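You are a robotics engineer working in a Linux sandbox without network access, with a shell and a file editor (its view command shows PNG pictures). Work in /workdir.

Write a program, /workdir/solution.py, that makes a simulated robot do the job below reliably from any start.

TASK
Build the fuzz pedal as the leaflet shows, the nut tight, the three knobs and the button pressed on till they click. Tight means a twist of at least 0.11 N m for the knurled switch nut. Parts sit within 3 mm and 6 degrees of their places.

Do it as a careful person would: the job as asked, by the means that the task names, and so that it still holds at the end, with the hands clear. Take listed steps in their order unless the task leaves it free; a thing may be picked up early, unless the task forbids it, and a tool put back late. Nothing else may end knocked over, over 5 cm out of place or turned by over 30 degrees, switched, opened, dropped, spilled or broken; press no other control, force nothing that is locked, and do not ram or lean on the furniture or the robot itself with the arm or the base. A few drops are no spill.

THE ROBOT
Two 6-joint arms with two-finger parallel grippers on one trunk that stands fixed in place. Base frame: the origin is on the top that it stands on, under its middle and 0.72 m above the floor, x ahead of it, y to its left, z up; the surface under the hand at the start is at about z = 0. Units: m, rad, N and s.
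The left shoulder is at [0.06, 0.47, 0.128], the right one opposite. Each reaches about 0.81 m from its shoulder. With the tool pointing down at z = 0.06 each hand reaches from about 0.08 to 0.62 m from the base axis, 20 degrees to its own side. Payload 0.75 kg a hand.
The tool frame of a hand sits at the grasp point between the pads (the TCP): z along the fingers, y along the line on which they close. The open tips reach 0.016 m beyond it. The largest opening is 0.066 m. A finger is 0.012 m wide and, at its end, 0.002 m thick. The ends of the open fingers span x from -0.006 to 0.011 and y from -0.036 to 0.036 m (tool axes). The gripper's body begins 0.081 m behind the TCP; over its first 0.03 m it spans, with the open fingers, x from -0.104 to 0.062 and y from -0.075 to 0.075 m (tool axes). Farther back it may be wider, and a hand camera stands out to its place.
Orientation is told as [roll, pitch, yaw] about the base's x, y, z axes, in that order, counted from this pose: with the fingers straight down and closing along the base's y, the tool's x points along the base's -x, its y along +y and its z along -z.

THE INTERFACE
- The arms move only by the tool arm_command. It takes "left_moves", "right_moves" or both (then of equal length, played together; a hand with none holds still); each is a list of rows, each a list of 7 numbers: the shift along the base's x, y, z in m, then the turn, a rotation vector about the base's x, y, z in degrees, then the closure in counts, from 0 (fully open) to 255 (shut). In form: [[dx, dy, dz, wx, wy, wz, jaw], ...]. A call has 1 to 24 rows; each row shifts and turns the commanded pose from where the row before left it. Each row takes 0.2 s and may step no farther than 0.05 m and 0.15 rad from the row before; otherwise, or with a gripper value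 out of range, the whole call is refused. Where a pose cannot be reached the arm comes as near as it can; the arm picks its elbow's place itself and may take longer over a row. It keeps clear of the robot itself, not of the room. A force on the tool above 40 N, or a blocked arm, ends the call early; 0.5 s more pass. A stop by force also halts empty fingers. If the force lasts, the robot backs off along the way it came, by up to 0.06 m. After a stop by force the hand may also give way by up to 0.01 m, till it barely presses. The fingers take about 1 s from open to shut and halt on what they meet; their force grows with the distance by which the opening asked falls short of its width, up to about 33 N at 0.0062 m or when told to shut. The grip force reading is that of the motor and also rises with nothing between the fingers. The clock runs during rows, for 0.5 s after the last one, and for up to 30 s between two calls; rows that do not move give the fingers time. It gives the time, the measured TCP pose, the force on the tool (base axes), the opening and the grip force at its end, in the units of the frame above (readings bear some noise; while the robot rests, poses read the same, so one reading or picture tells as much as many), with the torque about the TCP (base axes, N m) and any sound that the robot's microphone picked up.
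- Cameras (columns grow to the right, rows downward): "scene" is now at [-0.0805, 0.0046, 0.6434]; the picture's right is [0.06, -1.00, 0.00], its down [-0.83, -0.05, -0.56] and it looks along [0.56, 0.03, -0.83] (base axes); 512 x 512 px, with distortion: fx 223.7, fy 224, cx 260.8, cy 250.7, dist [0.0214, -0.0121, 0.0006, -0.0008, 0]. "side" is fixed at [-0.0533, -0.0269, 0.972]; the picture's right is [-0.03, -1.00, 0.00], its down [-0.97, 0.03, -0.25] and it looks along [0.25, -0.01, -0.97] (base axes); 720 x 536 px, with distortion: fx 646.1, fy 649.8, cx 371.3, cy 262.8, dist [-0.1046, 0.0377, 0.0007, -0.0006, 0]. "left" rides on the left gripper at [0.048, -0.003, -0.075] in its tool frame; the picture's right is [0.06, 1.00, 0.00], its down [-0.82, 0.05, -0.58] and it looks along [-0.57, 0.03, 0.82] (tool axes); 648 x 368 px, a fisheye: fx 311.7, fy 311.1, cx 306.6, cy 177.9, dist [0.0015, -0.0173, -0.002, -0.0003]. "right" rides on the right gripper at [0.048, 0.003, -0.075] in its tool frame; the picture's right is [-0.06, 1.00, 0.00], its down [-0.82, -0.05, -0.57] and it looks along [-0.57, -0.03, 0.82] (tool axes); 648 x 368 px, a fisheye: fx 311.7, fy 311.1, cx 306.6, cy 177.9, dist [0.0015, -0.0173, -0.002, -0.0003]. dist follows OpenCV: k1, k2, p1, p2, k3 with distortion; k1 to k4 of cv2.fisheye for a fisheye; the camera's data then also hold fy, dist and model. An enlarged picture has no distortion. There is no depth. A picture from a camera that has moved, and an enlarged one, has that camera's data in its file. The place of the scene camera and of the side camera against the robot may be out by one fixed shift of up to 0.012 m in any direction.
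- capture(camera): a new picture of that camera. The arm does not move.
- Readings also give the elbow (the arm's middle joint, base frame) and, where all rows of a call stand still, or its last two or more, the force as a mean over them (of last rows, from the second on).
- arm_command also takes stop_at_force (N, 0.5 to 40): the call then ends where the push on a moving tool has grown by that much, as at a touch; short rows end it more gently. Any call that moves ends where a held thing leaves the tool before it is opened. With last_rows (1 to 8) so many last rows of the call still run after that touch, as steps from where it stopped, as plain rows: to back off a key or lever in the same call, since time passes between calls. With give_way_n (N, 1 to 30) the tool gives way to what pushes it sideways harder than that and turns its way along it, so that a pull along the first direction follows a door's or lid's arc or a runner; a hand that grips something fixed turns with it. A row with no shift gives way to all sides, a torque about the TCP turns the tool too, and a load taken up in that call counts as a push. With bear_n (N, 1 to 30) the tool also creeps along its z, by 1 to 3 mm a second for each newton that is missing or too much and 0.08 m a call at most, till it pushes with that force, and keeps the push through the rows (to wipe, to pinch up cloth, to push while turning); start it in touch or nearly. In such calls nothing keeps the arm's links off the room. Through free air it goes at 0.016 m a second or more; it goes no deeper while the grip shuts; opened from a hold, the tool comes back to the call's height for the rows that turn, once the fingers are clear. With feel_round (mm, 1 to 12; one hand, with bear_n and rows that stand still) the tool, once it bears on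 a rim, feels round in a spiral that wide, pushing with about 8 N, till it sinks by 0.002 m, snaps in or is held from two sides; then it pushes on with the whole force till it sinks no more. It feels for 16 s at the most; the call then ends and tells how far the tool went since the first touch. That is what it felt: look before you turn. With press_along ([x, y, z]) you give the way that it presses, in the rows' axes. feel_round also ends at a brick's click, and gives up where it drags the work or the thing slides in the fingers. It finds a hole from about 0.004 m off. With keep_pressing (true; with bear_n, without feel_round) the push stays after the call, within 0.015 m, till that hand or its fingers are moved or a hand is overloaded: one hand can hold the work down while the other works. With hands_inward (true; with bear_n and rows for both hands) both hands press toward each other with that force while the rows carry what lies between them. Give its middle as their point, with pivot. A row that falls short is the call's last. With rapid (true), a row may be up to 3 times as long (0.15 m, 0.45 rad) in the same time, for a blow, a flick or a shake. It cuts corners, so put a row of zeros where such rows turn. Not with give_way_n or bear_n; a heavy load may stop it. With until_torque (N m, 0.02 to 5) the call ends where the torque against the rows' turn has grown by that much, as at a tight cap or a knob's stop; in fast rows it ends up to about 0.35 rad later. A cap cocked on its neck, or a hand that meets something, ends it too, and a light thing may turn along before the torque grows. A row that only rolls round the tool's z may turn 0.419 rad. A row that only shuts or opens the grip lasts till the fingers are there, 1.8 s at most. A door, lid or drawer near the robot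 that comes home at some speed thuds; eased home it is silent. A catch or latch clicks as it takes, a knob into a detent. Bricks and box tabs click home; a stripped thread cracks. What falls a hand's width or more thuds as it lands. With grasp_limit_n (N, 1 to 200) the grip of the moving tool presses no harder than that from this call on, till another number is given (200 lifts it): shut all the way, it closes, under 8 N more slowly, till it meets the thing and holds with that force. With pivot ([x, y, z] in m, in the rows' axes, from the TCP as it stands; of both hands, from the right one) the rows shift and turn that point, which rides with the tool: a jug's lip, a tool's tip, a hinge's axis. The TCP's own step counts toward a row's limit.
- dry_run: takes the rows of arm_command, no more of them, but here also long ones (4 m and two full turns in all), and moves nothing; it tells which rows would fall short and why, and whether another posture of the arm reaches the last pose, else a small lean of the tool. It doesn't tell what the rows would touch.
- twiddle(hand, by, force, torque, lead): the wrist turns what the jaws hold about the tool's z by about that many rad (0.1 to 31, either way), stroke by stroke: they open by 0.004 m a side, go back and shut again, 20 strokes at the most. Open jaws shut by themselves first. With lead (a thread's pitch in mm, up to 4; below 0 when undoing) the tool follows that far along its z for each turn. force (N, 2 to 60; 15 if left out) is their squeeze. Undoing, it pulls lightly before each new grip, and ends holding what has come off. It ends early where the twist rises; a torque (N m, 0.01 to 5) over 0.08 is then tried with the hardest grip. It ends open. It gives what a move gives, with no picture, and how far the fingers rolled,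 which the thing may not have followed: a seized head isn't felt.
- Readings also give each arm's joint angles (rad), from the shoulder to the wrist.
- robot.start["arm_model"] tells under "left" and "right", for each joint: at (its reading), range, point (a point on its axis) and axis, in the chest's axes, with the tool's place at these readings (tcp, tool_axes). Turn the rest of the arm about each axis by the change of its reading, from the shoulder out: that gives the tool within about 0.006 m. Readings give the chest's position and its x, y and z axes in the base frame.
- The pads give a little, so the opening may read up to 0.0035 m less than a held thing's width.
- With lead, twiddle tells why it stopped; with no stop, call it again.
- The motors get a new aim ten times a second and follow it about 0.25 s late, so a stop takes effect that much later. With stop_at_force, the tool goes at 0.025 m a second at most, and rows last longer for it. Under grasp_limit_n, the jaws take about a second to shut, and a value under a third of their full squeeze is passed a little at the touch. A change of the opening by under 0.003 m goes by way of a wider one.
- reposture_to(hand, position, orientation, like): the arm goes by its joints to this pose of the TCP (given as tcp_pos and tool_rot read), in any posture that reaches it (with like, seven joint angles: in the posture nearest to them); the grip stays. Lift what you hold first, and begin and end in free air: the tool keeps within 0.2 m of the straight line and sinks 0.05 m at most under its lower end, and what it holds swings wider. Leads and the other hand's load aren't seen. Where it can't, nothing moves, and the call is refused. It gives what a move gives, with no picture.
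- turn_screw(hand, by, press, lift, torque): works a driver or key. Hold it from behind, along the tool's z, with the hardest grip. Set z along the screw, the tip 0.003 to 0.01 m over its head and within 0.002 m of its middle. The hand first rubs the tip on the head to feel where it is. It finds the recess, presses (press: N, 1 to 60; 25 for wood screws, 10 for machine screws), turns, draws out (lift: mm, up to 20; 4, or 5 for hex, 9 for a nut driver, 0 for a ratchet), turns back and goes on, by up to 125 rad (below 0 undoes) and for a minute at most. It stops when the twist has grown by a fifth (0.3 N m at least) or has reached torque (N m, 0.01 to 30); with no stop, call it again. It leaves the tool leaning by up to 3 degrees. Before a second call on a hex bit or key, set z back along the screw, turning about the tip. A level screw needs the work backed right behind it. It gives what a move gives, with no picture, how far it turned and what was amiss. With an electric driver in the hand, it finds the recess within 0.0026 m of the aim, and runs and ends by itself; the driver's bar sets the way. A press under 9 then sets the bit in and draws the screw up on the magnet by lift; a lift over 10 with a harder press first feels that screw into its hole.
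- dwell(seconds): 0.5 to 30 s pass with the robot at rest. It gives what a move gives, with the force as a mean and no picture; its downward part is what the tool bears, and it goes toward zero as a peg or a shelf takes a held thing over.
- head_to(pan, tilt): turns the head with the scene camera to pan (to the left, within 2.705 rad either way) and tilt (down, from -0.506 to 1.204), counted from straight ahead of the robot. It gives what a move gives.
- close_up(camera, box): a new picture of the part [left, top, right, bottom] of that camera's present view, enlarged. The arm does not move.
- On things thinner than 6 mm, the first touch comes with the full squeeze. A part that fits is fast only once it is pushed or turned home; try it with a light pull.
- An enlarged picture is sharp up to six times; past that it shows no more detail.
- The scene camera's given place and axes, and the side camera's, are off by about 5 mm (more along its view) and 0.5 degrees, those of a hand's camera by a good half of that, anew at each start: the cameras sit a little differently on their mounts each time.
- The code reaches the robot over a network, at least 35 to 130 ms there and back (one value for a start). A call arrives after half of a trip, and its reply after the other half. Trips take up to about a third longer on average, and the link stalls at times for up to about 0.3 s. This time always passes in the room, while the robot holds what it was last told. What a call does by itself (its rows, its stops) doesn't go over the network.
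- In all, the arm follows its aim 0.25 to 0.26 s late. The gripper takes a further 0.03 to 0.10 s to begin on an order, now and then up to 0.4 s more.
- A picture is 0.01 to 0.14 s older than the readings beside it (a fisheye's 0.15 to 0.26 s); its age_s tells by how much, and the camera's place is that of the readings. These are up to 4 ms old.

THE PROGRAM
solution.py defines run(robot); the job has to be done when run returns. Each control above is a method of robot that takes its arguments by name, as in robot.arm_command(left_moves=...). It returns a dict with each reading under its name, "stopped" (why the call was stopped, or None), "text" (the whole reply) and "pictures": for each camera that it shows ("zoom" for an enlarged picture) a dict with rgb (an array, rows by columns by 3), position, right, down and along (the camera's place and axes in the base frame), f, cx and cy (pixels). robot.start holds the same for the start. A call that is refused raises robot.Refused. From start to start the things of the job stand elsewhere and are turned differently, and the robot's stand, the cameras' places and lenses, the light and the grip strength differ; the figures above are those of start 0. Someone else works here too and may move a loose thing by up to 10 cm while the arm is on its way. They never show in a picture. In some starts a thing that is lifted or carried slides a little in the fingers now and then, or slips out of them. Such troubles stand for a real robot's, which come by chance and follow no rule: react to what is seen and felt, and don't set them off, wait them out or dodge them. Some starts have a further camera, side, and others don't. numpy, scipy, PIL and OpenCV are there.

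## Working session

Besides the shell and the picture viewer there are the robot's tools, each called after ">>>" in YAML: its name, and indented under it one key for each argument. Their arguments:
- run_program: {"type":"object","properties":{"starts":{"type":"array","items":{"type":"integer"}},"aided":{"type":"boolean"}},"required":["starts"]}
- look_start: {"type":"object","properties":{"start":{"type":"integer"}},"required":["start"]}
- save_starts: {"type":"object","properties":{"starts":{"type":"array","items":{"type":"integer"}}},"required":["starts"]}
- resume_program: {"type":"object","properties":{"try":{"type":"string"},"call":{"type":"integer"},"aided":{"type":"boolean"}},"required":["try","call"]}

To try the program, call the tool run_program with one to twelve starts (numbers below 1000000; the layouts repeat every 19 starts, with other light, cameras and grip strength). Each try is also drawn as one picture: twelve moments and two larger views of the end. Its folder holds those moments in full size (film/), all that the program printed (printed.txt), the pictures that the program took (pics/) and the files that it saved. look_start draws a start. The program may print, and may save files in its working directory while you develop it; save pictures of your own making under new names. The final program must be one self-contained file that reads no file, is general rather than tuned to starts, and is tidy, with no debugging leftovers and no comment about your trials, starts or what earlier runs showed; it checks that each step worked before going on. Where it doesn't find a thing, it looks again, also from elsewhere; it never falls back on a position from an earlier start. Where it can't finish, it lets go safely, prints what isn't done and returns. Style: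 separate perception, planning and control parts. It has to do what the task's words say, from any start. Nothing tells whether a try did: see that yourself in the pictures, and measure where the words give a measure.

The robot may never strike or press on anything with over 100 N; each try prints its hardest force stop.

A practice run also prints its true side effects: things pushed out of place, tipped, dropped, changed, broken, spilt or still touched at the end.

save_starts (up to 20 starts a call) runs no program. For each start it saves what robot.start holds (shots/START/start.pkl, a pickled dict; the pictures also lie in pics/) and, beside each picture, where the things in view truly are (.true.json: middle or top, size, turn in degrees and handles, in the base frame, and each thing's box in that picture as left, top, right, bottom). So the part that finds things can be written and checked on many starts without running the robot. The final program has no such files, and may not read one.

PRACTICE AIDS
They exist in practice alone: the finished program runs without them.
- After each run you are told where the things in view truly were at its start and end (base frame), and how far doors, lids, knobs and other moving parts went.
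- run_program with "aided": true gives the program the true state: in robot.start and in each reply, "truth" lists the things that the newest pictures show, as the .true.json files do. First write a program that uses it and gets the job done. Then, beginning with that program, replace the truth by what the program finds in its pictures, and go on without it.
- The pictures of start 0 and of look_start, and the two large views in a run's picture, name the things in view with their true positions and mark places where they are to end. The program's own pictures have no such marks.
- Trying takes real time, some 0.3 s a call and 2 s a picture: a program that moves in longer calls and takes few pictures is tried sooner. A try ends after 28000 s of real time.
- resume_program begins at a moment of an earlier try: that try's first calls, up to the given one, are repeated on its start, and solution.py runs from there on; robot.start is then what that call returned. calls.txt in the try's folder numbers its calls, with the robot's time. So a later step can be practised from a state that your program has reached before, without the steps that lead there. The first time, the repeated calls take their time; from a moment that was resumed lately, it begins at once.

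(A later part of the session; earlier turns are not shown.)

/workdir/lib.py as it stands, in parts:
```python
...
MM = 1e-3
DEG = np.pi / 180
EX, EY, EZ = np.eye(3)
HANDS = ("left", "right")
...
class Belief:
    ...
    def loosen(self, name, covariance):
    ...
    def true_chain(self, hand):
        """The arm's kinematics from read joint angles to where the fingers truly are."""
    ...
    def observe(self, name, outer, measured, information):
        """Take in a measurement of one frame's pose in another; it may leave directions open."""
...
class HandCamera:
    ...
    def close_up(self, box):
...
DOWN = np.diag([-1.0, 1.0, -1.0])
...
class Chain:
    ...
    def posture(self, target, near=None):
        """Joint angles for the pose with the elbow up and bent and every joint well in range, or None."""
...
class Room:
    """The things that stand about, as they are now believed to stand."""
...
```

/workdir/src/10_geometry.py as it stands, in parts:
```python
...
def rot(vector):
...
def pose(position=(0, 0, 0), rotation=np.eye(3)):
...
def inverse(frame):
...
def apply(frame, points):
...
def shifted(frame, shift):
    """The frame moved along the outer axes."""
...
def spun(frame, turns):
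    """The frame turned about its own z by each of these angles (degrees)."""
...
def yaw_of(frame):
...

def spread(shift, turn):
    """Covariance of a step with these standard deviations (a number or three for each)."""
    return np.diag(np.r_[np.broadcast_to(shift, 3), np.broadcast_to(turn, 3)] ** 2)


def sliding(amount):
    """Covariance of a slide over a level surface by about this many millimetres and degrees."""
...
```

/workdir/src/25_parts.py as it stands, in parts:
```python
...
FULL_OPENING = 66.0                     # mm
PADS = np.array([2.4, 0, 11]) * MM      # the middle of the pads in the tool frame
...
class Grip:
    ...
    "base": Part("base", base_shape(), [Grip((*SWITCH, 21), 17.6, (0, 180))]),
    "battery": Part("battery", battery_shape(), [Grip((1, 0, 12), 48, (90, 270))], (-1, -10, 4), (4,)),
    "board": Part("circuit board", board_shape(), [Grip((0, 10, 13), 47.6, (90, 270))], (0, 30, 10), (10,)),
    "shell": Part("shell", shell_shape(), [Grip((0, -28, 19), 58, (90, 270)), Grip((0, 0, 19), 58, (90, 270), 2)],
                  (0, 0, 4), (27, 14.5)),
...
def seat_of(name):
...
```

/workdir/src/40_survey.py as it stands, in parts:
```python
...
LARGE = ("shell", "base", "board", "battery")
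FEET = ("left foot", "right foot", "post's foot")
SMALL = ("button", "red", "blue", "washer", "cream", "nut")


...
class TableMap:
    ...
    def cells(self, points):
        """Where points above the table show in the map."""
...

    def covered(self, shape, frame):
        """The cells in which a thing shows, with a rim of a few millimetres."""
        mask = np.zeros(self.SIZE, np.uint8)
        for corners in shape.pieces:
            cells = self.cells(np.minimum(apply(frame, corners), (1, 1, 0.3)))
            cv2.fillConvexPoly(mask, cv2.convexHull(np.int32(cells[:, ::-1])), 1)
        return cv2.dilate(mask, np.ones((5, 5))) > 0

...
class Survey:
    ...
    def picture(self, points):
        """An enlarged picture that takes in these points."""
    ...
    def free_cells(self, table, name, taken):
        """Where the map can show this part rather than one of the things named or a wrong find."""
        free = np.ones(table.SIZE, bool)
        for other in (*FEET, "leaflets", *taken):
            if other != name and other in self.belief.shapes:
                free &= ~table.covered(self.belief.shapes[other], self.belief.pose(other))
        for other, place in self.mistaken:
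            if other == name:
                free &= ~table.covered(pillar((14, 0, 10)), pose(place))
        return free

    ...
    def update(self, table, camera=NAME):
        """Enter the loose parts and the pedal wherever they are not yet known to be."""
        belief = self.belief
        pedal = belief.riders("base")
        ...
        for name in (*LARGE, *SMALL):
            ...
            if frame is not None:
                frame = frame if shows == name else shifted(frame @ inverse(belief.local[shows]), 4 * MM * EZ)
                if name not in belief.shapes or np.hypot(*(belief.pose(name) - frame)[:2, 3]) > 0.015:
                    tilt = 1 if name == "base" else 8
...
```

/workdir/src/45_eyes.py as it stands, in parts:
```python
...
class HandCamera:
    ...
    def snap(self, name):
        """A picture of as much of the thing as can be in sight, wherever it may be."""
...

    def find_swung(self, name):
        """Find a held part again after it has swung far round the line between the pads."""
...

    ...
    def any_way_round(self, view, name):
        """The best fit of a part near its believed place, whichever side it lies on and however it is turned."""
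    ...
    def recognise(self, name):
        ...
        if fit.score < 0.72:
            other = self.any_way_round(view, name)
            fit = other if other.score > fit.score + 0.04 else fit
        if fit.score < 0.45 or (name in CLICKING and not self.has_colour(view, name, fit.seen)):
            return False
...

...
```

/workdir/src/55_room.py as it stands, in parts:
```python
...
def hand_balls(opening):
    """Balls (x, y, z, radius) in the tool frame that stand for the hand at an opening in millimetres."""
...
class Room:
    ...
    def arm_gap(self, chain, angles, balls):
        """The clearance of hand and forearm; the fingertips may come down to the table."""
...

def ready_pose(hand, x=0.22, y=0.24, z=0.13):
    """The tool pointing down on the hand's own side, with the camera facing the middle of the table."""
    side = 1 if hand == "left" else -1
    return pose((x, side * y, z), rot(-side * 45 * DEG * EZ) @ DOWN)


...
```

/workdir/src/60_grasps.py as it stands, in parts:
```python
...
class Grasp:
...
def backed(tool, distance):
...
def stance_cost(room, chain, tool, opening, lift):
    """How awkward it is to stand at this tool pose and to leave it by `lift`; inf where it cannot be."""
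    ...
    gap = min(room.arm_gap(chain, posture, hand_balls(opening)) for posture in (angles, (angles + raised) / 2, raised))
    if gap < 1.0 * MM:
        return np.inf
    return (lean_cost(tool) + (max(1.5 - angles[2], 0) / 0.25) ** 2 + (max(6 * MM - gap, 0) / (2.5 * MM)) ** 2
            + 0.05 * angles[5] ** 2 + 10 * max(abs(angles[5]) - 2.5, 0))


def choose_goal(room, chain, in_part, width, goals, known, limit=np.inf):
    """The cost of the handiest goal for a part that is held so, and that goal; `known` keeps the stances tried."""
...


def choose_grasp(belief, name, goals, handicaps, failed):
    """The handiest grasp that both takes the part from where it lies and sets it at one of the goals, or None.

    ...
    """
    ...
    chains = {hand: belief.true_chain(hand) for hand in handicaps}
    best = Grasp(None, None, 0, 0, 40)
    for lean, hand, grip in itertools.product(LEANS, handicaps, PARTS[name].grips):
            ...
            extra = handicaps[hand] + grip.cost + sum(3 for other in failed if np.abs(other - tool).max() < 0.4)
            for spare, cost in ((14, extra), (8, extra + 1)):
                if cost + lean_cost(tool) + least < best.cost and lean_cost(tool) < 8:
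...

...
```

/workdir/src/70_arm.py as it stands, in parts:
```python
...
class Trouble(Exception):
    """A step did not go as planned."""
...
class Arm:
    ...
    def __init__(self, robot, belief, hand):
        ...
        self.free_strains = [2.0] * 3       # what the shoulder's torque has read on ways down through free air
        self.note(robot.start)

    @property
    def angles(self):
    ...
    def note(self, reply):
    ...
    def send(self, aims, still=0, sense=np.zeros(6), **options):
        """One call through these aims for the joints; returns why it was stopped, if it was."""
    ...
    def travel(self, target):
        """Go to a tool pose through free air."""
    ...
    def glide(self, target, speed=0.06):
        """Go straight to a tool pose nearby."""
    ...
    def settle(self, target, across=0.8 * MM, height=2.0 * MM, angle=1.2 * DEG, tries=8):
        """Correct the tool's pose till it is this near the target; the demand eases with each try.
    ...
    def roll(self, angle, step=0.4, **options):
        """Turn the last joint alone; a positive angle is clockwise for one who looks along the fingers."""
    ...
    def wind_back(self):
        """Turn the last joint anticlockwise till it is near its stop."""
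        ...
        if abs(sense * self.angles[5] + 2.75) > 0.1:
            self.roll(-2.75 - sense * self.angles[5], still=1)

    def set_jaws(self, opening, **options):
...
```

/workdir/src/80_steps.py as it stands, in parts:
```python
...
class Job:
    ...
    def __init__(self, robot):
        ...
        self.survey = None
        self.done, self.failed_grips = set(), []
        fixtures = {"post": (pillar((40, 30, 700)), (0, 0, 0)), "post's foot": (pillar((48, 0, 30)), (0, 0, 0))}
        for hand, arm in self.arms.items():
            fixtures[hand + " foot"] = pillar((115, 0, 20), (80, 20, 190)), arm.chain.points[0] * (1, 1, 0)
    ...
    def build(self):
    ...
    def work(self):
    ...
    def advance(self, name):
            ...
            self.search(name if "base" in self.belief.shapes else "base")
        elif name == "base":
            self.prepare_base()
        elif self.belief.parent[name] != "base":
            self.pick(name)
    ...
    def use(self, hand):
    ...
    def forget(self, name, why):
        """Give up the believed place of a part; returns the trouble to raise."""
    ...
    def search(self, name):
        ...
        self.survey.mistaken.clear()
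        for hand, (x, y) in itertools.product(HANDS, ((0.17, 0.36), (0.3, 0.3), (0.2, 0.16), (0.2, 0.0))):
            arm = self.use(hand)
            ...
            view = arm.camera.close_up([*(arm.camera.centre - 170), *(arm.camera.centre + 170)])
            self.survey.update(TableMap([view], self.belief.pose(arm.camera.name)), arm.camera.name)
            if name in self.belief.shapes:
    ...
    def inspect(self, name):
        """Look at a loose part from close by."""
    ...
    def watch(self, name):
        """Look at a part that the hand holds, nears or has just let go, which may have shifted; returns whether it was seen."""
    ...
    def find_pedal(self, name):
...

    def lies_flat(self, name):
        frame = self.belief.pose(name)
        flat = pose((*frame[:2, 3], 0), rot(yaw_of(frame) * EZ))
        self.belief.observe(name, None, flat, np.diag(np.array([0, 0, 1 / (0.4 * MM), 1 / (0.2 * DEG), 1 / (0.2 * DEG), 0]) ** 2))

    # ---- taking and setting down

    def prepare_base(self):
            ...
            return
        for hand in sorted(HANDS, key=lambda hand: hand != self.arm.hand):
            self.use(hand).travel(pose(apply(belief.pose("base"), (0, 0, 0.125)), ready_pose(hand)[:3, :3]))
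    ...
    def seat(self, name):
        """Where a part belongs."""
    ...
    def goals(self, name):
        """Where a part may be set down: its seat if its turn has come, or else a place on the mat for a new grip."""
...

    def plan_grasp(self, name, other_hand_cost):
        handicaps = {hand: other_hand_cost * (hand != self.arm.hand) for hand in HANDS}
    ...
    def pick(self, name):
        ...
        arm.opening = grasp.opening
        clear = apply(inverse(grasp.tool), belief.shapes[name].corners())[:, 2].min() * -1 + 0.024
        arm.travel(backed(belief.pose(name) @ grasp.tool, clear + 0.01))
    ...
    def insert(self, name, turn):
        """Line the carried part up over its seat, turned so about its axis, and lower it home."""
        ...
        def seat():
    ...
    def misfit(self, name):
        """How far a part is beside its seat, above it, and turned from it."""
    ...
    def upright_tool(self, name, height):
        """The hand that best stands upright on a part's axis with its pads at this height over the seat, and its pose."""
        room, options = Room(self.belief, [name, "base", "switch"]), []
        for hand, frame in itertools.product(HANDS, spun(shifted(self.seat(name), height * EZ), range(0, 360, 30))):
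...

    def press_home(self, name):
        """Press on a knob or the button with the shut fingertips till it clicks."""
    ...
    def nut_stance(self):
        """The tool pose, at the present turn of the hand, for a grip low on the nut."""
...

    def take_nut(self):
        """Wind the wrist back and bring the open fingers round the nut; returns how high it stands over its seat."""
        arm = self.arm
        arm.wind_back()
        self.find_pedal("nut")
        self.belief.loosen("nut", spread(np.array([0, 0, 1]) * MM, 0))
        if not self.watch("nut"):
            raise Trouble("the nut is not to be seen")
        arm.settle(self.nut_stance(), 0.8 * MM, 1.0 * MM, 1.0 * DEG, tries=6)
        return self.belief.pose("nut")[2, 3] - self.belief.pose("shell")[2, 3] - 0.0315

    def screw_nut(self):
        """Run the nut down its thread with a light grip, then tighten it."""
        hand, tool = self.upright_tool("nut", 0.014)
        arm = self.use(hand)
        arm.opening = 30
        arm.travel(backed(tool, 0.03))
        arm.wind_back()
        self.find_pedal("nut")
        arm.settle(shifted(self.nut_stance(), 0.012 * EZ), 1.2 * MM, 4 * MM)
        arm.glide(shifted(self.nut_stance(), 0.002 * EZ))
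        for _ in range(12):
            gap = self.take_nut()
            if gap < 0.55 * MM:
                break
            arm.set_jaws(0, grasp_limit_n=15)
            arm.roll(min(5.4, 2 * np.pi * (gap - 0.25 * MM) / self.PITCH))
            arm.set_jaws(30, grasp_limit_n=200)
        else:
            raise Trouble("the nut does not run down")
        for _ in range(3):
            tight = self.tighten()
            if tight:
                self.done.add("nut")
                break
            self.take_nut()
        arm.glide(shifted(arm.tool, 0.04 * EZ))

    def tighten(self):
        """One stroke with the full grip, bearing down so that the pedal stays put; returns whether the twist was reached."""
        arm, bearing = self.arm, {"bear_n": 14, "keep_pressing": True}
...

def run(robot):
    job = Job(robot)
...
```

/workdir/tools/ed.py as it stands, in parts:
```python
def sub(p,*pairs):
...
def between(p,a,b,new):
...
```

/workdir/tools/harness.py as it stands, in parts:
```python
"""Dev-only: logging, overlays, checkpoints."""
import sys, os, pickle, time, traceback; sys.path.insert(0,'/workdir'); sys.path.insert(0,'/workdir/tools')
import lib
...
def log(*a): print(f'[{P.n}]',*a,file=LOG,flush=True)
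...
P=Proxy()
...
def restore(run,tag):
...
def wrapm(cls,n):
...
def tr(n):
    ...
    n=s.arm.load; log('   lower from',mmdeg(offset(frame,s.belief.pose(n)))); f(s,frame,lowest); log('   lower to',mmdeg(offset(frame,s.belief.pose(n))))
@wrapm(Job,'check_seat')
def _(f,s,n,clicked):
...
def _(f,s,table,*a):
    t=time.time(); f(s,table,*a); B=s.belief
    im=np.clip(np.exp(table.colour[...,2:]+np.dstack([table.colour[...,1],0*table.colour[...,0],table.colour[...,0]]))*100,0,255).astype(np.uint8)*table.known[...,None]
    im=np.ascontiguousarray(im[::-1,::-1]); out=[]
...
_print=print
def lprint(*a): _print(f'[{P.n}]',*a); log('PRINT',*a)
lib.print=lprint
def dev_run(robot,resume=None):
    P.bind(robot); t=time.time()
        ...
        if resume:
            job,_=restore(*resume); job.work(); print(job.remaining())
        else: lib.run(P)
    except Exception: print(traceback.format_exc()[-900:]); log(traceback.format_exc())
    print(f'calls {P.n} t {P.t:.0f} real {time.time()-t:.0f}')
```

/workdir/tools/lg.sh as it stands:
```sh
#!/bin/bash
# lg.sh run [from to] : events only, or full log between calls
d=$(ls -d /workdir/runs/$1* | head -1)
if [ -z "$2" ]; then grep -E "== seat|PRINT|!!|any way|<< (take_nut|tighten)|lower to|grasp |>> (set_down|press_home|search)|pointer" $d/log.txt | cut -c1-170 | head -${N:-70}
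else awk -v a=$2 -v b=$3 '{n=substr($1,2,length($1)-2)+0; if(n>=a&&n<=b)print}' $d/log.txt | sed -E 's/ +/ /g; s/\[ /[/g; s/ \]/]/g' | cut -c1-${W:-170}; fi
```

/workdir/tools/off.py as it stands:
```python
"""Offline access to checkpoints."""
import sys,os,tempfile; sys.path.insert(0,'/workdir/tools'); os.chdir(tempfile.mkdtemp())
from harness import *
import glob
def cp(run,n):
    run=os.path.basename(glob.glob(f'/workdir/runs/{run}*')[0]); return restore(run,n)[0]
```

```bash
cd /workdir; cat > /tmp/e.py <<'E'
import sys; sys.path.insert(0,'/workdir/tools')
from ed import *
S='src/80_steps.py'
sub('src/40_survey.py',('''                frame = frame if shows == name else shifted(frame @ inverse(belief.local[shows]), 4 * MM * EZ)
''','''                if name == "base":
                    frame = levelled(frame if shows == name else frame @ inverse(belief.local[shows]))
'''),('''    def covered(self, shape, frame):
        """The cells in which a thing shows, with a rim of a few millimetres."""''','''    def covered(self, shape, frame, rim=2):
        """The cells in which a thing shows, with a rim of so many cells."""'''),('return cv2.dilate(mask, np.ones((5, 5))) > 0','return cv2.dilate(mask, np.ones((2 * rim + 1,) * 2)) > 0'),
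('''        for other in (*FEET, "leaflets", *taken):
            if other != name and other in self.belief.shapes:
                free &= ~table.covered(self.belief.shapes[other], self.belief.pose(other))''','''        for other in (*ROBOT, "leaflets", *taken):
            if other != name and other in self.belief.shapes:
                rim = 16 if other in ROBOT and name in SMALL else 2
                free &= ~table.covered(self.belief.shapes[other], self.belief.pose(other), rim)'''),
('FEET = ("left foot", "right foot", "post\'s foot")\nSMALL = ("button", "red", "blue", "washer", "cream", "nut")','SMALL = ("button", "red", "blue", "washer", "cream", "nut")\nROBOT = ("left foot", "right foot", "post\'s foot", "post")'))
sub('src/10_geometry.py',('def spread(','''def levelled(frame):
    """The frame laid flat on the table."""
    return pose((*frame[:2, 3], 0), rot(yaw_of(frame) * EZ))


def spread('''))
sub('src/25_parts.py',('[Grip((1, 0, 12), 48, (90, 270))]','[Grip((1, 0, 12), 48, (90, 270)), Grip((0, 0, 11), 26, (0, 180), 1)],\n                    '),
('[Grip((0, 10, 13), 47.6, (90, 270))], ','[Grip((0, 10, 13), 47.6, (90, 270)), Grip((0, -15, 15), 16, (90, 270), 3)],\n                  '),
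('Grip((0, 0, 19), 58, (90, 270), 2)],','Grip((0, 0, 19), 58, (90, 270), 2),\n                                           Grip((0, 28, 19), 58, (90, 270), 4)],'),(',\n                    , (-1',',\n                    (-1'))
sub('src/45_eyes.py',('''            other = self.any_way_round(view, name)
            fit = other if other.score > fit.score + 0.04 else fit
        if fit.score < 0.45 or''','''            belief.loosen(name, sliding(6))
            wider = self.snap(name)
            other = self.any_way_round(wider, name)
            if other.score > max(fit.score + 0.04, 0.6):
                fit, view = other, wider
        if fit.score < 0.5 or'''),('''    def find_swung(''','''    def turn_of(self, name):
        """By how much a thing has turned about the upright since the last look; the belief stays as it is."""
        slack = spread(4 * MM, np.array([2, 2, 8]) * DEG)
        self.belief.loosen(name, slack)
        fit = self.fit(self.snap(name), name)
        self.belief.loosen(name, -slack)
        return abs(yaw_of(inverse(self.belief.pose(name, self.name)) @ fit.seen)) if fit.score > 0.5 else np.inf

    def find_swung('''))
sub('src/60_grasps.py',('''    if gap < 1.0 * MM:
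        return np.inf
''','''    if gap < -1.5 * MM:
        return np.inf
'''),('''            + 0.05 * angles[5] ** 2''','''            + 12 * (gap < 1 * MM) + 0.05 * angles[5] ** 2'''),('def choose_goal(','''def choose_stance(belief, tools, opening, handicaps, without=()):
    """The handiest hand and tool pose among these; `handicaps` gives a cost for each hand."""
    room = Room(belief, without)
    options = [(handicap + stance_cost(room, belief.true_chain(hand), tool, opening, 0.03 * EZ), hand, tool)
               for hand, handicap in handicaps.items() for tool in tools]
    return min(options, key=lambda entry: entry[0])[1:]


def lookouts(point):
    """Tool poses from which the hand's camera has a point in the middle of its picture."""
    return [backed(pose(point, rot(turn * DEG * EZ) @ DOWN @ rot(lean * DEG * EY)), 0.085)
            for turn in range(0, 360, 45) for lean in (0, 25, -25)]


def choose_goal('''),('for spare, cost in ((14, extra), (8, extra + 1)):','for spare, cost in ((14, extra), (8, extra + 1), (5, extra + 4)):'),('Grasp(None, None, 0, 0, 40)','Grasp(None, None, 0, 0, 50)'))
between(S,'    def plan_grasp(','        clear = apply(','''    def handicaps(self, other_hand_cost):
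        return {hand: other_hand_cost * (hand != self.arm.hand) for hand in HANDS}

    def plan_grasp(self, name, other_hand_cost):
        return choose_grasp(self.belief, name, self.goals(name), self.handicaps(other_hand_cost), self.failed_grips)

    def pick(self, name):
        belief = self.belief
        grasp = self.plan_grasp(name, 0.2)
        for _ in range(2):
            if grasp is None:
                middle = apply(belief.pose(name), belief.shapes[name].middle())
                hand, tool = choose_stance(belief, lookouts(middle), FULL_OPENING, self.handicaps(0.2))
            else:
                hand, tool = grasp.hand, backed(belief.pose(name) @ grasp.tool, 0.075)
            self.use(hand).opening = FULL_OPENING if grasp is None else grasp.opening
            self.arm.travel(tool)
            self.inspect(name)
            grasp = self.plan_grasp(name, 2.0)
            if grasp is None:
                raise self.forget(name, "cannot be taken as it seems to lie")
            if grasp.hand == hand:
                break
        arm = self.use(grasp.hand)
        arm.opening = grasp.opening
''')
between(S,'    def lies_flat(','    # ---- taking','''    def lies_flat(self, name):
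        information = np.diag(np.array([0, 0, 1 / (0.4 * MM), 1 / (0.2 * DEG), 1 / (0.2 * DEG), 0]) ** 2)
        self.belief.observe(name, None, levelled(self.belief.pose(name)), information)

''')
between(S,'        room, options = Room(self.belief, [name, "base"','    def press_home','''        tools = spun(shifted(self.seat(name), height * EZ) @ pose(rotation=DOWN), range(0, 360, 30))
        return choose_stance(self.belief, [tool @ pose(-PADS) for tool in tools], 30 * (name == "nut"),
                             self.handicaps(0.5), [name, "base", "switch"])

''')
between(S,'    def take_nut(','def run(robot)','''    def take_nut(self):
        """Wind the wrist back and bring the open fingers round the nut; returns how high it stands over its seat."""
        arm, belief = self.arm, self.belief
        arm.wind_back()
        self.find_pedal("nut")
        belief.loosen("nut", spread(np.array([0, 0, 1]) * MM, 0))
        if not self.watch("nut"):
            raise Trouble("the nut is not to be seen")
        if self.misfit("nut")[1] < 6.5 * MM:    # it is round the bush
            centred = seat_of("nut") @ pose(rotation=rot(yaw_of(belief.local["nut"]) * EZ))
            belief.observe("nut", "base", centred, np.diag(np.array([1, 1, 0, 0, 0, 0]) / (0.2 * MM) ** 2))
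        arm.settle(self.nut_stance(), 0.8 * MM, 1.0 * MM, 1.0 * DEG, tries=6)
        return self.misfit("nut")[1]

    def screw_nut(self):
        """Run the nut down its thread with a light grip, then tighten it."""
        hand, tool = self.upright_tool("nut", 0.016)
        arm = self.use(hand)
        arm.opening = 30
        arm.travel(backed(tool, 0.03))
        arm.wind_back()
        self.find_pedal("nut")
        arm.settle(shifted(self.nut_stance(), 0.012 * EZ), 1.2 * MM, 4 * MM)
        arm.glide(shifted(self.nut_stance(), 0.002 * EZ))
        for _ in range(16):
            gap = self.take_nut()
            if gap > 1.3 * MM:
                arm.set_jaws(0, grasp_limit_n=15)
                arm.roll(min(5.4, 2 * np.pi * (gap - 0.6 * MM) / self.PITCH))
                arm.set_jaws(30, grasp_limit_n=200)
            elif self.tighten():
                self.done.add("nut")
                arm.glide(shifted(arm.tool, 0.04 * EZ))
                self.find_pedal("nut")
                return
        raise Trouble("the nut does not run down")

    def tighten(self):
        """One stroke with the full grip, bearing down so that the pedal stays put; returns whether the nut is tight.

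        Of the twist that is read, some goes into rubbing; the marks allow for that.
        """
        arm, bearing = self.arm, {"bear_n": self.bearing, "keep_pressing": True}
        arm.set_jaws(0)
        arm.send([], still=8, **bearing)
        twists, tight = [0.0], False
        while not tight and len(twists) < 14 and not arm.roll(0.3, 0.06, **bearing):
            twists.append(arm.torque[2] - arm.idle_twist)
            lasting = min(twists[-2:])
            tight = lasting > 0.27
            if not tight and lasting > 0.14 and arm.camera.turn_of("shell") > 8 * DEG:
                tight, self.bearing = lasting > 0.23, min(self.bearing + 5, 28)
                break
        arm.send([], still=3, bear_n=2)
        arm.set_jaws(30)
        arm.glide(shifted(arm.tool, 0.003 * EZ))
        return tight


''')
sub(S,("        self.done, self.failed_grips = set(), []\n","        self.done, self.failed_grips = set(), []\n        self.bearing = 16                   # N, with which the pedal is held down while the nut is tightened\n"))
sub('src/70_arm.py',('''            self.roll(-2.75 - sense * self.angles[5], still=1)
''','''            self.roll(-2.75 - sense * self.angles[5])
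            self.idle_twist += 0.4 * (max(-self.torque[2], 0.06) - self.idle_twist)
'''),('''        self.note(robot.start)
''','''        self.idle_twist = 0.1               # what the torque about the fingers reads after a free turn
        self.note(robot.start)
'''))
sub('tools/harness.py',("@wrapm(Job,'check_seat')","""@wrapm(Job,'tighten')
def _(f,s):
    r=f(s); log('== seat idle',round(s.arm.idle_twist,2),'bear',s.bearing,tr('nut')); return r
@wrapm(HandCamera,'turn_of')
def _(f,s,n):
    r=f(s,n); log('   turn of',n,round(r/DEG,1)); return r
@wrapm(Job,'check_seat')"""),("job,_=restore(*resume); job.work()","job,_=restore(*resume); patch(job); job.work()"),("def dev_run(","""def patch(job):
    job.__dict__.setdefault('bearing',16)
    for a in job.arms.values(): a.__dict__.setdefault('idle_twist',.1)
def dev_run("""))
E
python3 /tmp/e.py && ./build.sh; sed -n '/^PARTS = /,/^}/p' src/25_parts.py; cat > tools/sol.sh <<'E'
#!/bin/bash
# sol.sh [run call]
cd /workdir; ./build.sh || exit 1
r=""; [ -n "$1" ] && r=", resume=('$(basename $(ls -d runs/$1* | head -1))', $2)"
printf "import sys; sys.path.insert(0,'/workdir/tools')\nfrom harness import *\ndef run(robot): dev_run(robot$r)\n" > solution.py
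E
chmod +x tools/sol.sh; tools/sol.sh 028_start7 223; cat solution.py
```

```text
PARTS = {
    "base": Part("base", base_shape(), [Grip((*SWITCH, 21), 17.6, (0, 180))]),
    "battery": Part("battery", battery_shape(), [Grip((1, 0, 12), 48, (90, 270)), Grip((0, 0, 11), 26, (0, 180), 1)],
                    (-1, -10, 4), (4,)),
    "board": Part("circuit board", board_shape(), [Grip((0, 10, 13), 47.6, (90, 270)), Grip((0, -15, 15), 16, (90, 270), 3)],
                  (0, 30, 10), (10,)),
    "shell": Part("shell", shell_shape(), [Grip((0, -28, 19), 58, (90, 270)), Grip((0, 0, 19), 58, (90, 270), 2),
                                           Grip((0, 28, 19), 58, (90, 270), 4)],
                  (0, 0, 4), (27, 14.5)),
    "washer": Part("washer", ring_shape(10.45, 6.5, 2.5), [Grip((0, 0, 2), 21), Grip((0, 0, 4.2), 21, cost=2)],
                   (*SWITCH, 33), (25,), True, 13),
    "nut": Part("nut", ring_shape(10.5, 6.4, 8), [Grip((0, 0, 6.5), 21)], (*SWITCH, 35.5), (22.5,), True, 10),
    "red": knob_part("red"),
    "cream": knob_part("cream"),
    "blue": knob_part("blue"),
    "button": Part("button", button_shape(), [Grip((0, 0, 7), 24)], (*SWITCH, 50), (8,), True),
}
import sys; sys.path.insert(0,'/workdir/tools')
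from harness import *
def run(robot): dev_run(robot, resume=('028_start7', 223))
```

>>> resume_program:
  try: "runs/028_start7"
  call: 223
  aided: true

```text
start 7: the program ran to its end; ended at 1094 s after 535 calls; force stops 0; side effects: none; picture: runs/029_start7/film.png
truly, at the start (base frame, m): pedal base middle [0.178, 0.052, 0.029], turned 90.0 degrees; block battery middle [0.088, 0.135, 0.009], turned -50.0 degrees; circuit board middle [0.408, 0.085, 0.017], turned -43.0 degrees; pedal shell middle [0.386, 0.374, 0.022], turned 46.0 degrees; nylon washer middle [0.26, -0.07, 0.017], turned -90.0 degrees; knurled switch nut middle [0.348, 0.004, 0.004], turned -123.0 degrees; footswitch button middle [0.363, -0.078, 0.011], turned 101.0 degrees; blue pedal knob middle [0.202, -0.136, 0.008], turned 125.0 degrees; red pedal knob middle [0.212, 0.119, 0.008], turned -166.0 degrees; cream pedal knob middle [0.297, -0.262, 0.008], turned 99.0 degrees; boom microphone middle [0.48, -0.12, 0.287], turned 90.0 degrees; knob board middle [0.29, -0.125, 0.008], turned -90.0 degrees; case board middle [0.345, 0.278, 0.008], turned -110.0 degrees; pedal leaflet middle [0.604, 0.03, 0.133], turned -90.0 degrees; pickup leaflet middle [0.604, 0.455, 0.133], turned -90.0 degrees
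truly, at the end (base frame, m): pedal base middle [0.185, 0.05, 0.029], turned 86.0 degrees; block battery middle [0.196, 0.048, 0.014], turned 86.0 degrees; circuit board middle [0.416, 0.112, 0.017], turned -58.0 degrees; pedal shell middle [0.186, 0.051, 0.019], turned 84.0 degrees; nylon washer middle [0.224, 0.046, 0.035], turned -49.0 degrees; knurled switch nut middle [0.224, 0.047, 0.04], turned 95.0 degrees; footswitch button middle [0.363, -0.078, 0.011], turned 101.0 degrees; blue pedal knob middle [0.202, -0.136, 0.008], turned 125.0 degrees; red pedal knob middle [0.098, 0.01, 0.008], turned 118.0 degrees; cream pedal knob middle [0.297, -0.262, 0.008], turned 99.0 degrees; case board middle [0.345, 0.278, 0.008], turned -110.0 degrees; pickup leaflet middle [0.604, 0.455, 0.133], turned -90.0 degrees; knob board middle [0.29, -0.125, 0.008], turned -90.0 degrees; boom microphone middle [0.48, -0.12, 0.287], turned 90.0 degrees
[410] the red knob is not where it was seen; trying again
[438] the red knob is nowhere to be seen; trying again
[467] the red knob is nowhere to be seen; trying again
[496] the red knob is nowhere to be seen; trying again
[525] the red knob is nowhere to be seen; trying again
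[554] the red knob is nowhere to be seen; trying again
[583] the red knob is nowhere to be seen; trying again
[612] the red knob is nowhere to be seen; trying again
[641] the red knob is nowhere to be seen; trying again
[670] the red knob is nowhere to be seen; trying again
[699] the red knob is nowhere to be seen; trying again
[728] the red knob is nowhere to be seen; trying again
[757] the red knob is nowhere to be seen; trying again
['red', 'cream', 'blue', 'button']
calls 758 t 1094 real 918
```

```bash
cd /workdir; tools/lg.sh 029 | head -24; W=150 tools/lg.sh 029 300 410 | grep "bear_n\|turn of\|<<" | sed -E "s/\{'bear_n': ([0-9]+), 'keep_pressing': True\}/B\1/; s/\[-?0\.0? -?0\.0? -?0\.0?\]//; s/t=[0-9]+ //; s/F \[[^]]*\]//" | cut -c1-70 | tail -42 | paste - - ; ls runs/029_start7/ov/*map.jpg | head -5; python3 tools/mont.py v/a.png 2 0.7 $(ls runs/029_start7/ov/*map.jpg | head -4)
```

```text
[233] << take_nut 5.48
[244] << take_nut 4.85
[252] << take_nut 3.88
[261] << take_nut 3.06
[270] << take_nut 2.44
[279] << take_nut 1.38
[289] << take_nut 0.58
[307] << tighten False
[307] == seat idle 0.08 bear 16 true [ -0.4  -0.    1.5   0.    0.  -83. ] tilt 0
[316] << take_nut 0.59
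[335] << tighten False
[335] == seat idle 0.07 bear 16 true [-0.3 -0.   0.5  0.   0.  68. ] tilt 0
[342] << take_nut 0.3
[357] << tighten True
[357] == seat idle 0.07 bear 21 true [-0.3 -0.1  0.5  0.   0.   8. ] tilt 0
[361]    grasp red ('left', 'cost 0.0 open 31 z in part', array([ 0.,  0., -1.]), 'cam side', array([-0.3,  1. ])) 0.7s
[363]    pointer [-2.89  1.88]
[363]    grasp red ('left', 'cost 0.1 open 31 z in part', array([ 0.,  0., -1.]), 'cam side', array([-1. ,  0.3])) 0.5s
[378]    lower to [-1.  -0.4 15.7 -0.1  0.2 -0.2]
[386]    lower to [ 0.8  0.3 -0.8  0.  -0.1  0.1]
[394] == seat red clicked False [-0.6  0.3 -0.9  0.8  0.9 -0.4] true [ 2.2  0.1  0.   0.   0.  -3. ] tilt 0 False
[394] >> press_home red
[406]    grasp red ('left', 'cost 0.2 open 31 z in part', array([ 0.,  0., -1.]), 'cam side', array([0.1, 1. ])) 0.4s
[410]    any way red 0.48 tilt 94 3.0s
[304] l 5  B16 p [220.7 58.5 52.9]  Tz 0.1 w 19.2 32.7 	[305] l 3  {'bear_n': 2} p [220.3 59.8 53.2]  Tz 0.06 w 19.2 32.6 
[307] << tighten False	[316] << take_nut 0.59
[318] l 8  B16 p [219.8 56.4 54.7]  Tz -0.02 w 18.8 32.7 	[319] l 5  B16 p [219.7 55.9 53.8]  Tz 0.0 w 18.8 33.4 
[320] l 5  B16 p [219.3 55.9 53.6]  Tz 0.14 w 18.8 33.5 	[321] l 5  B16 p [218.9 55.8 53.5]  Tz 0.1 w 18.8 32.9 
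[322] l 5  B16 p [218.7 56. 53.4]  Tz 0.1 w 18.8 32.2 	[323] l 5  B16 p [218.7 56.2 53.4]  Tz 0.16 w 18.8 32.5 
[324] l 5  B16 p [218.9 56.6 53.1]  Tz 0.21 w 18.8 33.5 	[325] l 5  B16 p [219.3 56.8 53.1]  Tz 0.1 w 18.8 33.0 
[326] l 5  B16 p [219.8 57. 53.1]  Tz 0.17 w 18.8 32.9 	[327] l 5  B16 p [220.4 56.9 53.1]  Tz 0.2 w 18.8 32.9 
[328] l 5  B16 p [221.2 56.9 53.2]  Tz 0.13 w 18.8 33.1 	[329] l 5  B16 p [222.1 56.3 53.3]  Tz 0.11 w 18.8 32.6 
[330] l 5  B16 p [222.6 56. 53.1]  Tz 0.23 w 19.1 33.2 	[331] l 5  B16 p [223. 55.6 53.]  Tz 0.24 w 19.1 32.6 
[332] turn of shell 7.1	[333] l 3  {'bear_n': 2} p [222.7 56.1 53.1]  Tz 0.15 w 19.1 33.3 
[335] << tighten False	[342] << take_nut 0.3
[344] l 8  B16 p [222.3 53. 53.4]  Tz -0.15 w 19.3 32.9 	[345] l 5  B16 p [222.3 51.9 53.2]  Tz 0.18 w 19.3 32.9 
[346] l 5  B16 p [221.8 50.9 53.1]  Tz 0.25 w 19.6 33.5 	[347] l 5  B16 p [219.1 49.3 53.1]  Tz 0.21 w 18.5 32.9 
[348] turn of shell 5.5	[349] l 5  B16 p [217.1 49.1 52.9]  Tz 0.37 w 18.2 32.9 
[350] turn of shell 6.1	[351] l 5  B16 p [217.2 50.5 53.2]  Tz 0.33 w 18.2 32.9 
[352] turn of shell 6.9	[353] l 5  B16 p [217.6 50.9 53.]  Tz 0.37 w 18.2 32.8 
[354] turn of shell 8.3	[355] l 3  {'bear_n': 2} p [218.2 51.1 52.9]  Tz 0.16 w 18.2 33.2 
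[357] << tighten True	[363] << has_colour True
[363] << recognise True	[387] l 10  {'bear_n': 12, 'press_along': [0, 0, -1]} p [142.5 38.8 55
[399] l 12  {'bear_n': 8} p [146.5 37.2 67.4]  Tz 0.01 w 1.6 0.0 	[400] l 12  {'bear_n': 15} p [146.6 36.7 67.4]  Tz -0.01 w 1.6 0.0 
[401] l 12  {'bear_n': 25} p [146.7 35.4 67.3]  Tz -0.01 w 1.6 0.1 	[410] << recognise False
runs/029_start7/ov/421map.jpg
runs/029_start7/ov/423map.jpg
runs/029_start7/ov/425map.jpg
runs/029_start7/ov/427map.jpg
runs/029_start7/ov/429map.jpg
```

View /workdir/v/a.png

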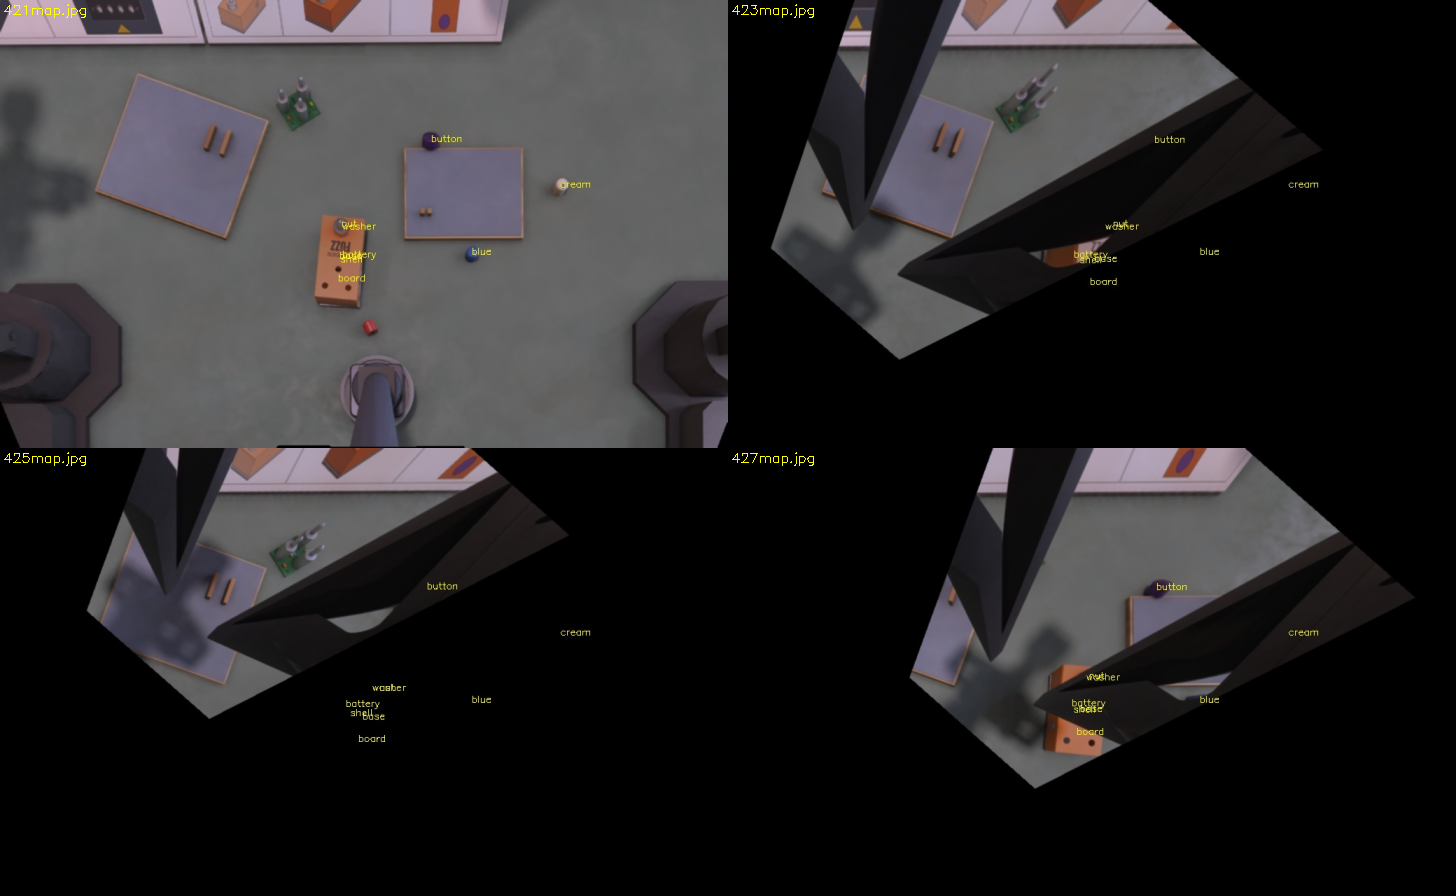

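```bash
cd /workdir; cat tools/sdata.py; cat tools/t_survey.py; ls runs/029_start7/pics | sed -n '1,3p;130,140p'; cat > /tmp/e.py <<'E'
import sys; sys.path.insert(0,'/workdir/tools')
from ed import *
S='src/80_steps.py'
sub('src/40_survey.py',('ROBOT = ("left foot", "right foot", "post\'s foot", "post")','FEET = ("left foot", "right foot", "post\'s foot")'),('*ROBOT','*FEET'),('in ROBOT','in FEET'))
between(S,'        for hand, (x, y) in itertools.product(HANDS, ((0.17','            self.survey.update(TableMap','''        stations = (0.25, 0.45, 30), (0.3, 0.25, 45), (0.2, 0.08, 45), (0.2, 0.15, 135), (0.22, 0.25, 170)
        for hand, (x, y, turn) in itertools.product(sorted(HANDS, key=self.handicaps(1).get), stations):
            arm = self.use(hand)
            arm.travel(ready_pose(hand, x, y, 0.17, turn))
            u, v = arm.camera.centre
            view = arm.camera.close_up([u - 200, 0, u + 200, v + 25])       # the part that the fingers leave free
''')
sub(S,('sorted(HANDS, key=lambda hand: hand != self.arm.hand)','sorted(HANDS, key=self.handicaps(1).get)'))
sub('src/55_room.py',('def ready_pose(hand, x=0.22, y=0.24, z=0.13):','def ready_pose(hand, x=0.22, y=0.24, z=0.13, turn=45):'),('rot(-side * 45 * DEG * EZ)','rot(-side * turn * DEG * EZ)'))
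sub('tools/harness.py',("def lprint(*a): _print(f'[{P.n}]',*a); log('PRINT',*a)","""SAID=[]
class Abort(BaseException): pass
def lprint(*a):
    a=[str(x).replace('; the commanded pose is now the measured one','').replace('; trying again','') for x in a]
    _print(f'[{P.n}]',*a); log('PRINT',*a); SAID.append(a[0][:40])
    if SAID.count(SAID[-1])>=4 or len(SAID)>14 or P.n>1100: raise Abort"""),("    except Exception: print(trace","    except Abort: print('dev abort')\n    except Exception: print(trace"),
("    t=time.time(); f(s,table,*a); B=s.belief\n","    pickle.dump(([(v.rgb,v.f,v.centre,v.frame) for v in table.views],table.camera),open(f'map_{P.n}.pkl','wb'))\n    t=time.time(); f(s,table,*a); B=s.belief\n"))
E
python3 /tmp/e.py; tools/sol.sh; python3 - <<'E'
import sys; sys.path.insert(0,'/workdir/tools')
from off import *
j=cp('029',421) if os.path.exists('/workdir/runs/029_start7/cp_421.pkl') else None
B=j.belief
for h in HANDS:
    for x,y,t in ((0.25, 0.45, 30), (0.3, 0.25, 45), (0.2, 0.08, 45), (0.2, 0.15, 135), (0.22, 0.25, 170)):
        q=B.true_chain(h).posture(ready_pose(h,x,y,.17,t)); print(h,x,y,t,None if q is None else (q.round(1),round(Room(B).arm_gap(B.true_chain(h),q,hand_balls(66)),3)))
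E
```

```text
import sys,pickle,json,glob,os; sys.path.insert(0,'/workdir')
import numpy as np
def load_all():
    """{tag:(pics [whole,t1,t2,t3,upper], truth dict, start)}"""
    out={}
    for f in sorted(glob.glob('/workdir/runs/*/survey.pkl')):
        out[f.split('/')[-2]]=pickle.load(open(f,'rb'))
    return out
import sys,time; sys.path.insert(0,'/workdir/tools')
from sdata import *; from viz import *
np.set_printoptions(linewidth=200,suppress=True,precision=2)
TRUE={'base':'pedal base','battery':'block battery','board':'circuit board','shell':'pedal shell','washer':'nylon washer','nut':'knurled switch nut','button':'footswitch button','red':'red pedal knob','cream':'cream pedal knob','blue':'blue pedal knob'}
D=load_all()
for k,(pics,T,st) in D.items():
    if sys.argv[1:] and not any(a in k for a in sys.argv[1:]): continue
    t0=time.time(); S=Survey.__new__(Survey); B=S.belief=Belief(); S.back=np.inf; S.mistaken=[]; S.rough=set()
    V=[View(p) for p in pics[1:-1]]; B.place(S.NAME,None,V[0].frame,spread(8*MM,.5*DEG)); [(B.shapes.__setitem__(n,s),B.place(n,None,pose(p),spread(1e-4,1e-4))) for n,s,p in ((FEET[2],pillar((48,0,30)),(0,0,0)),(FEET[0],pillar((115,0,20),(80,20,190)),(.06,.47,0)),(FEET[1],pillar((115,0,20),(80,20,190)),(.06,-.47,0)))]; S.picture=lambda pts:View(pics[-1])
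    M=TableMap(V,V[0].frame); S.furnish(M); E={}; bad=[]; S.update(M)
    for n in LARGE+SMALL:
        if n not in B.shapes: bad.append(n+' missing'); continue
        F=B.pose(n); t=T[TRUE[n]]; E[n]=(apply(F,PARTS[n].shape.middle())-t['centre'])[:2]*1000
        if n in LARGE:
            dy=wrap(yaw_of(F)-t['yaw']*DEG)/DEG; dt=tilt_of(F)/DEG-t['tilt']
            if abs(dy)>6 or abs(dt)>10: bad.append(f'{n} yaw {dy:.0f} tilt {tilt_of(F)/DEG:.0f}/{t["tilt"]}')
    m=np.median(list(E.values()),0)
    bad+=[f'{n} {(e-m).round()}' for n,e in E.items() if np.hypot(*(e-m))>6]
    lf=T.get('pedal leaflet',T.get('pickup leaflet'))['centre'][0]-.097
    tr=[(np.ptp(B.shapes[n].corners(),axis=0)[:2]*1000).round().astype(int).tolist() for n in B.shapes if n.startswith('tray')]
    print(k,f'{time.time()-t0:.0f}s off',m.round(),'back',round((S.back-lf)*1000-m[0]),'mic',((B.pose('microphone')[:2,3]-T['boom microphone']['centre'][:2])*1000-m).round(),tr,bad)
255_zoom.json
255_zoom.png
258_zoom.json
459_zoom.png
460_zoom.json
460_zoom.png
461_zoom.json
461_zoom.png
462_zoom.json
462_zoom.png
463_zoom.json
463_zoom.png
464_zoom.json
464_zoom.png
left 0.25 0.45 30 (array([ 0.1, -0.6,  2.3,  0. ,  1.4, -0.4]), 0.03)
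left 0.3 0.25 45 (array([ 0.7, -0.1,  1.9,  0. ,  1.4, -0. ]), 0.03)
left 0.2 0.08 45 (array([1.2, 0.2, 1.5, 0. , 1.4, 0.4]), 0.03)
left 0.2 0.15 135 (array([ 1.2, -0. ,  1.8,  0. ,  1.4, -1.2]), 0.03)
left 0.22 0.25 170 (array([ 1. , -0.3,  2.1,  0. ,  1.4, -2. ]), 0.03)
right 0.25 0.45 30 (array([ 0.1, -0.6,  2.3,  0. ,  1.4, -0.5]), 0.03)
right 0.3 0.25 45 (array([ 0.7, -0.1,  1.9,  0. ,  1.4, -0.1]), 0.03)
right 0.2 0.08 45 (array([1.2, 0.2, 1.5, 0. , 1.5, 0.4]), 0.03)
right 0.2 0.15 135 (array([ 1.1, -0. ,  1.8,  0. ,  1.4, -1.2]), 0.03)
right 0.22 0.25 170 (array([ 0.9, -0.3,  2.1,  0. ,  1.4, -2.1]), 0.03)
```

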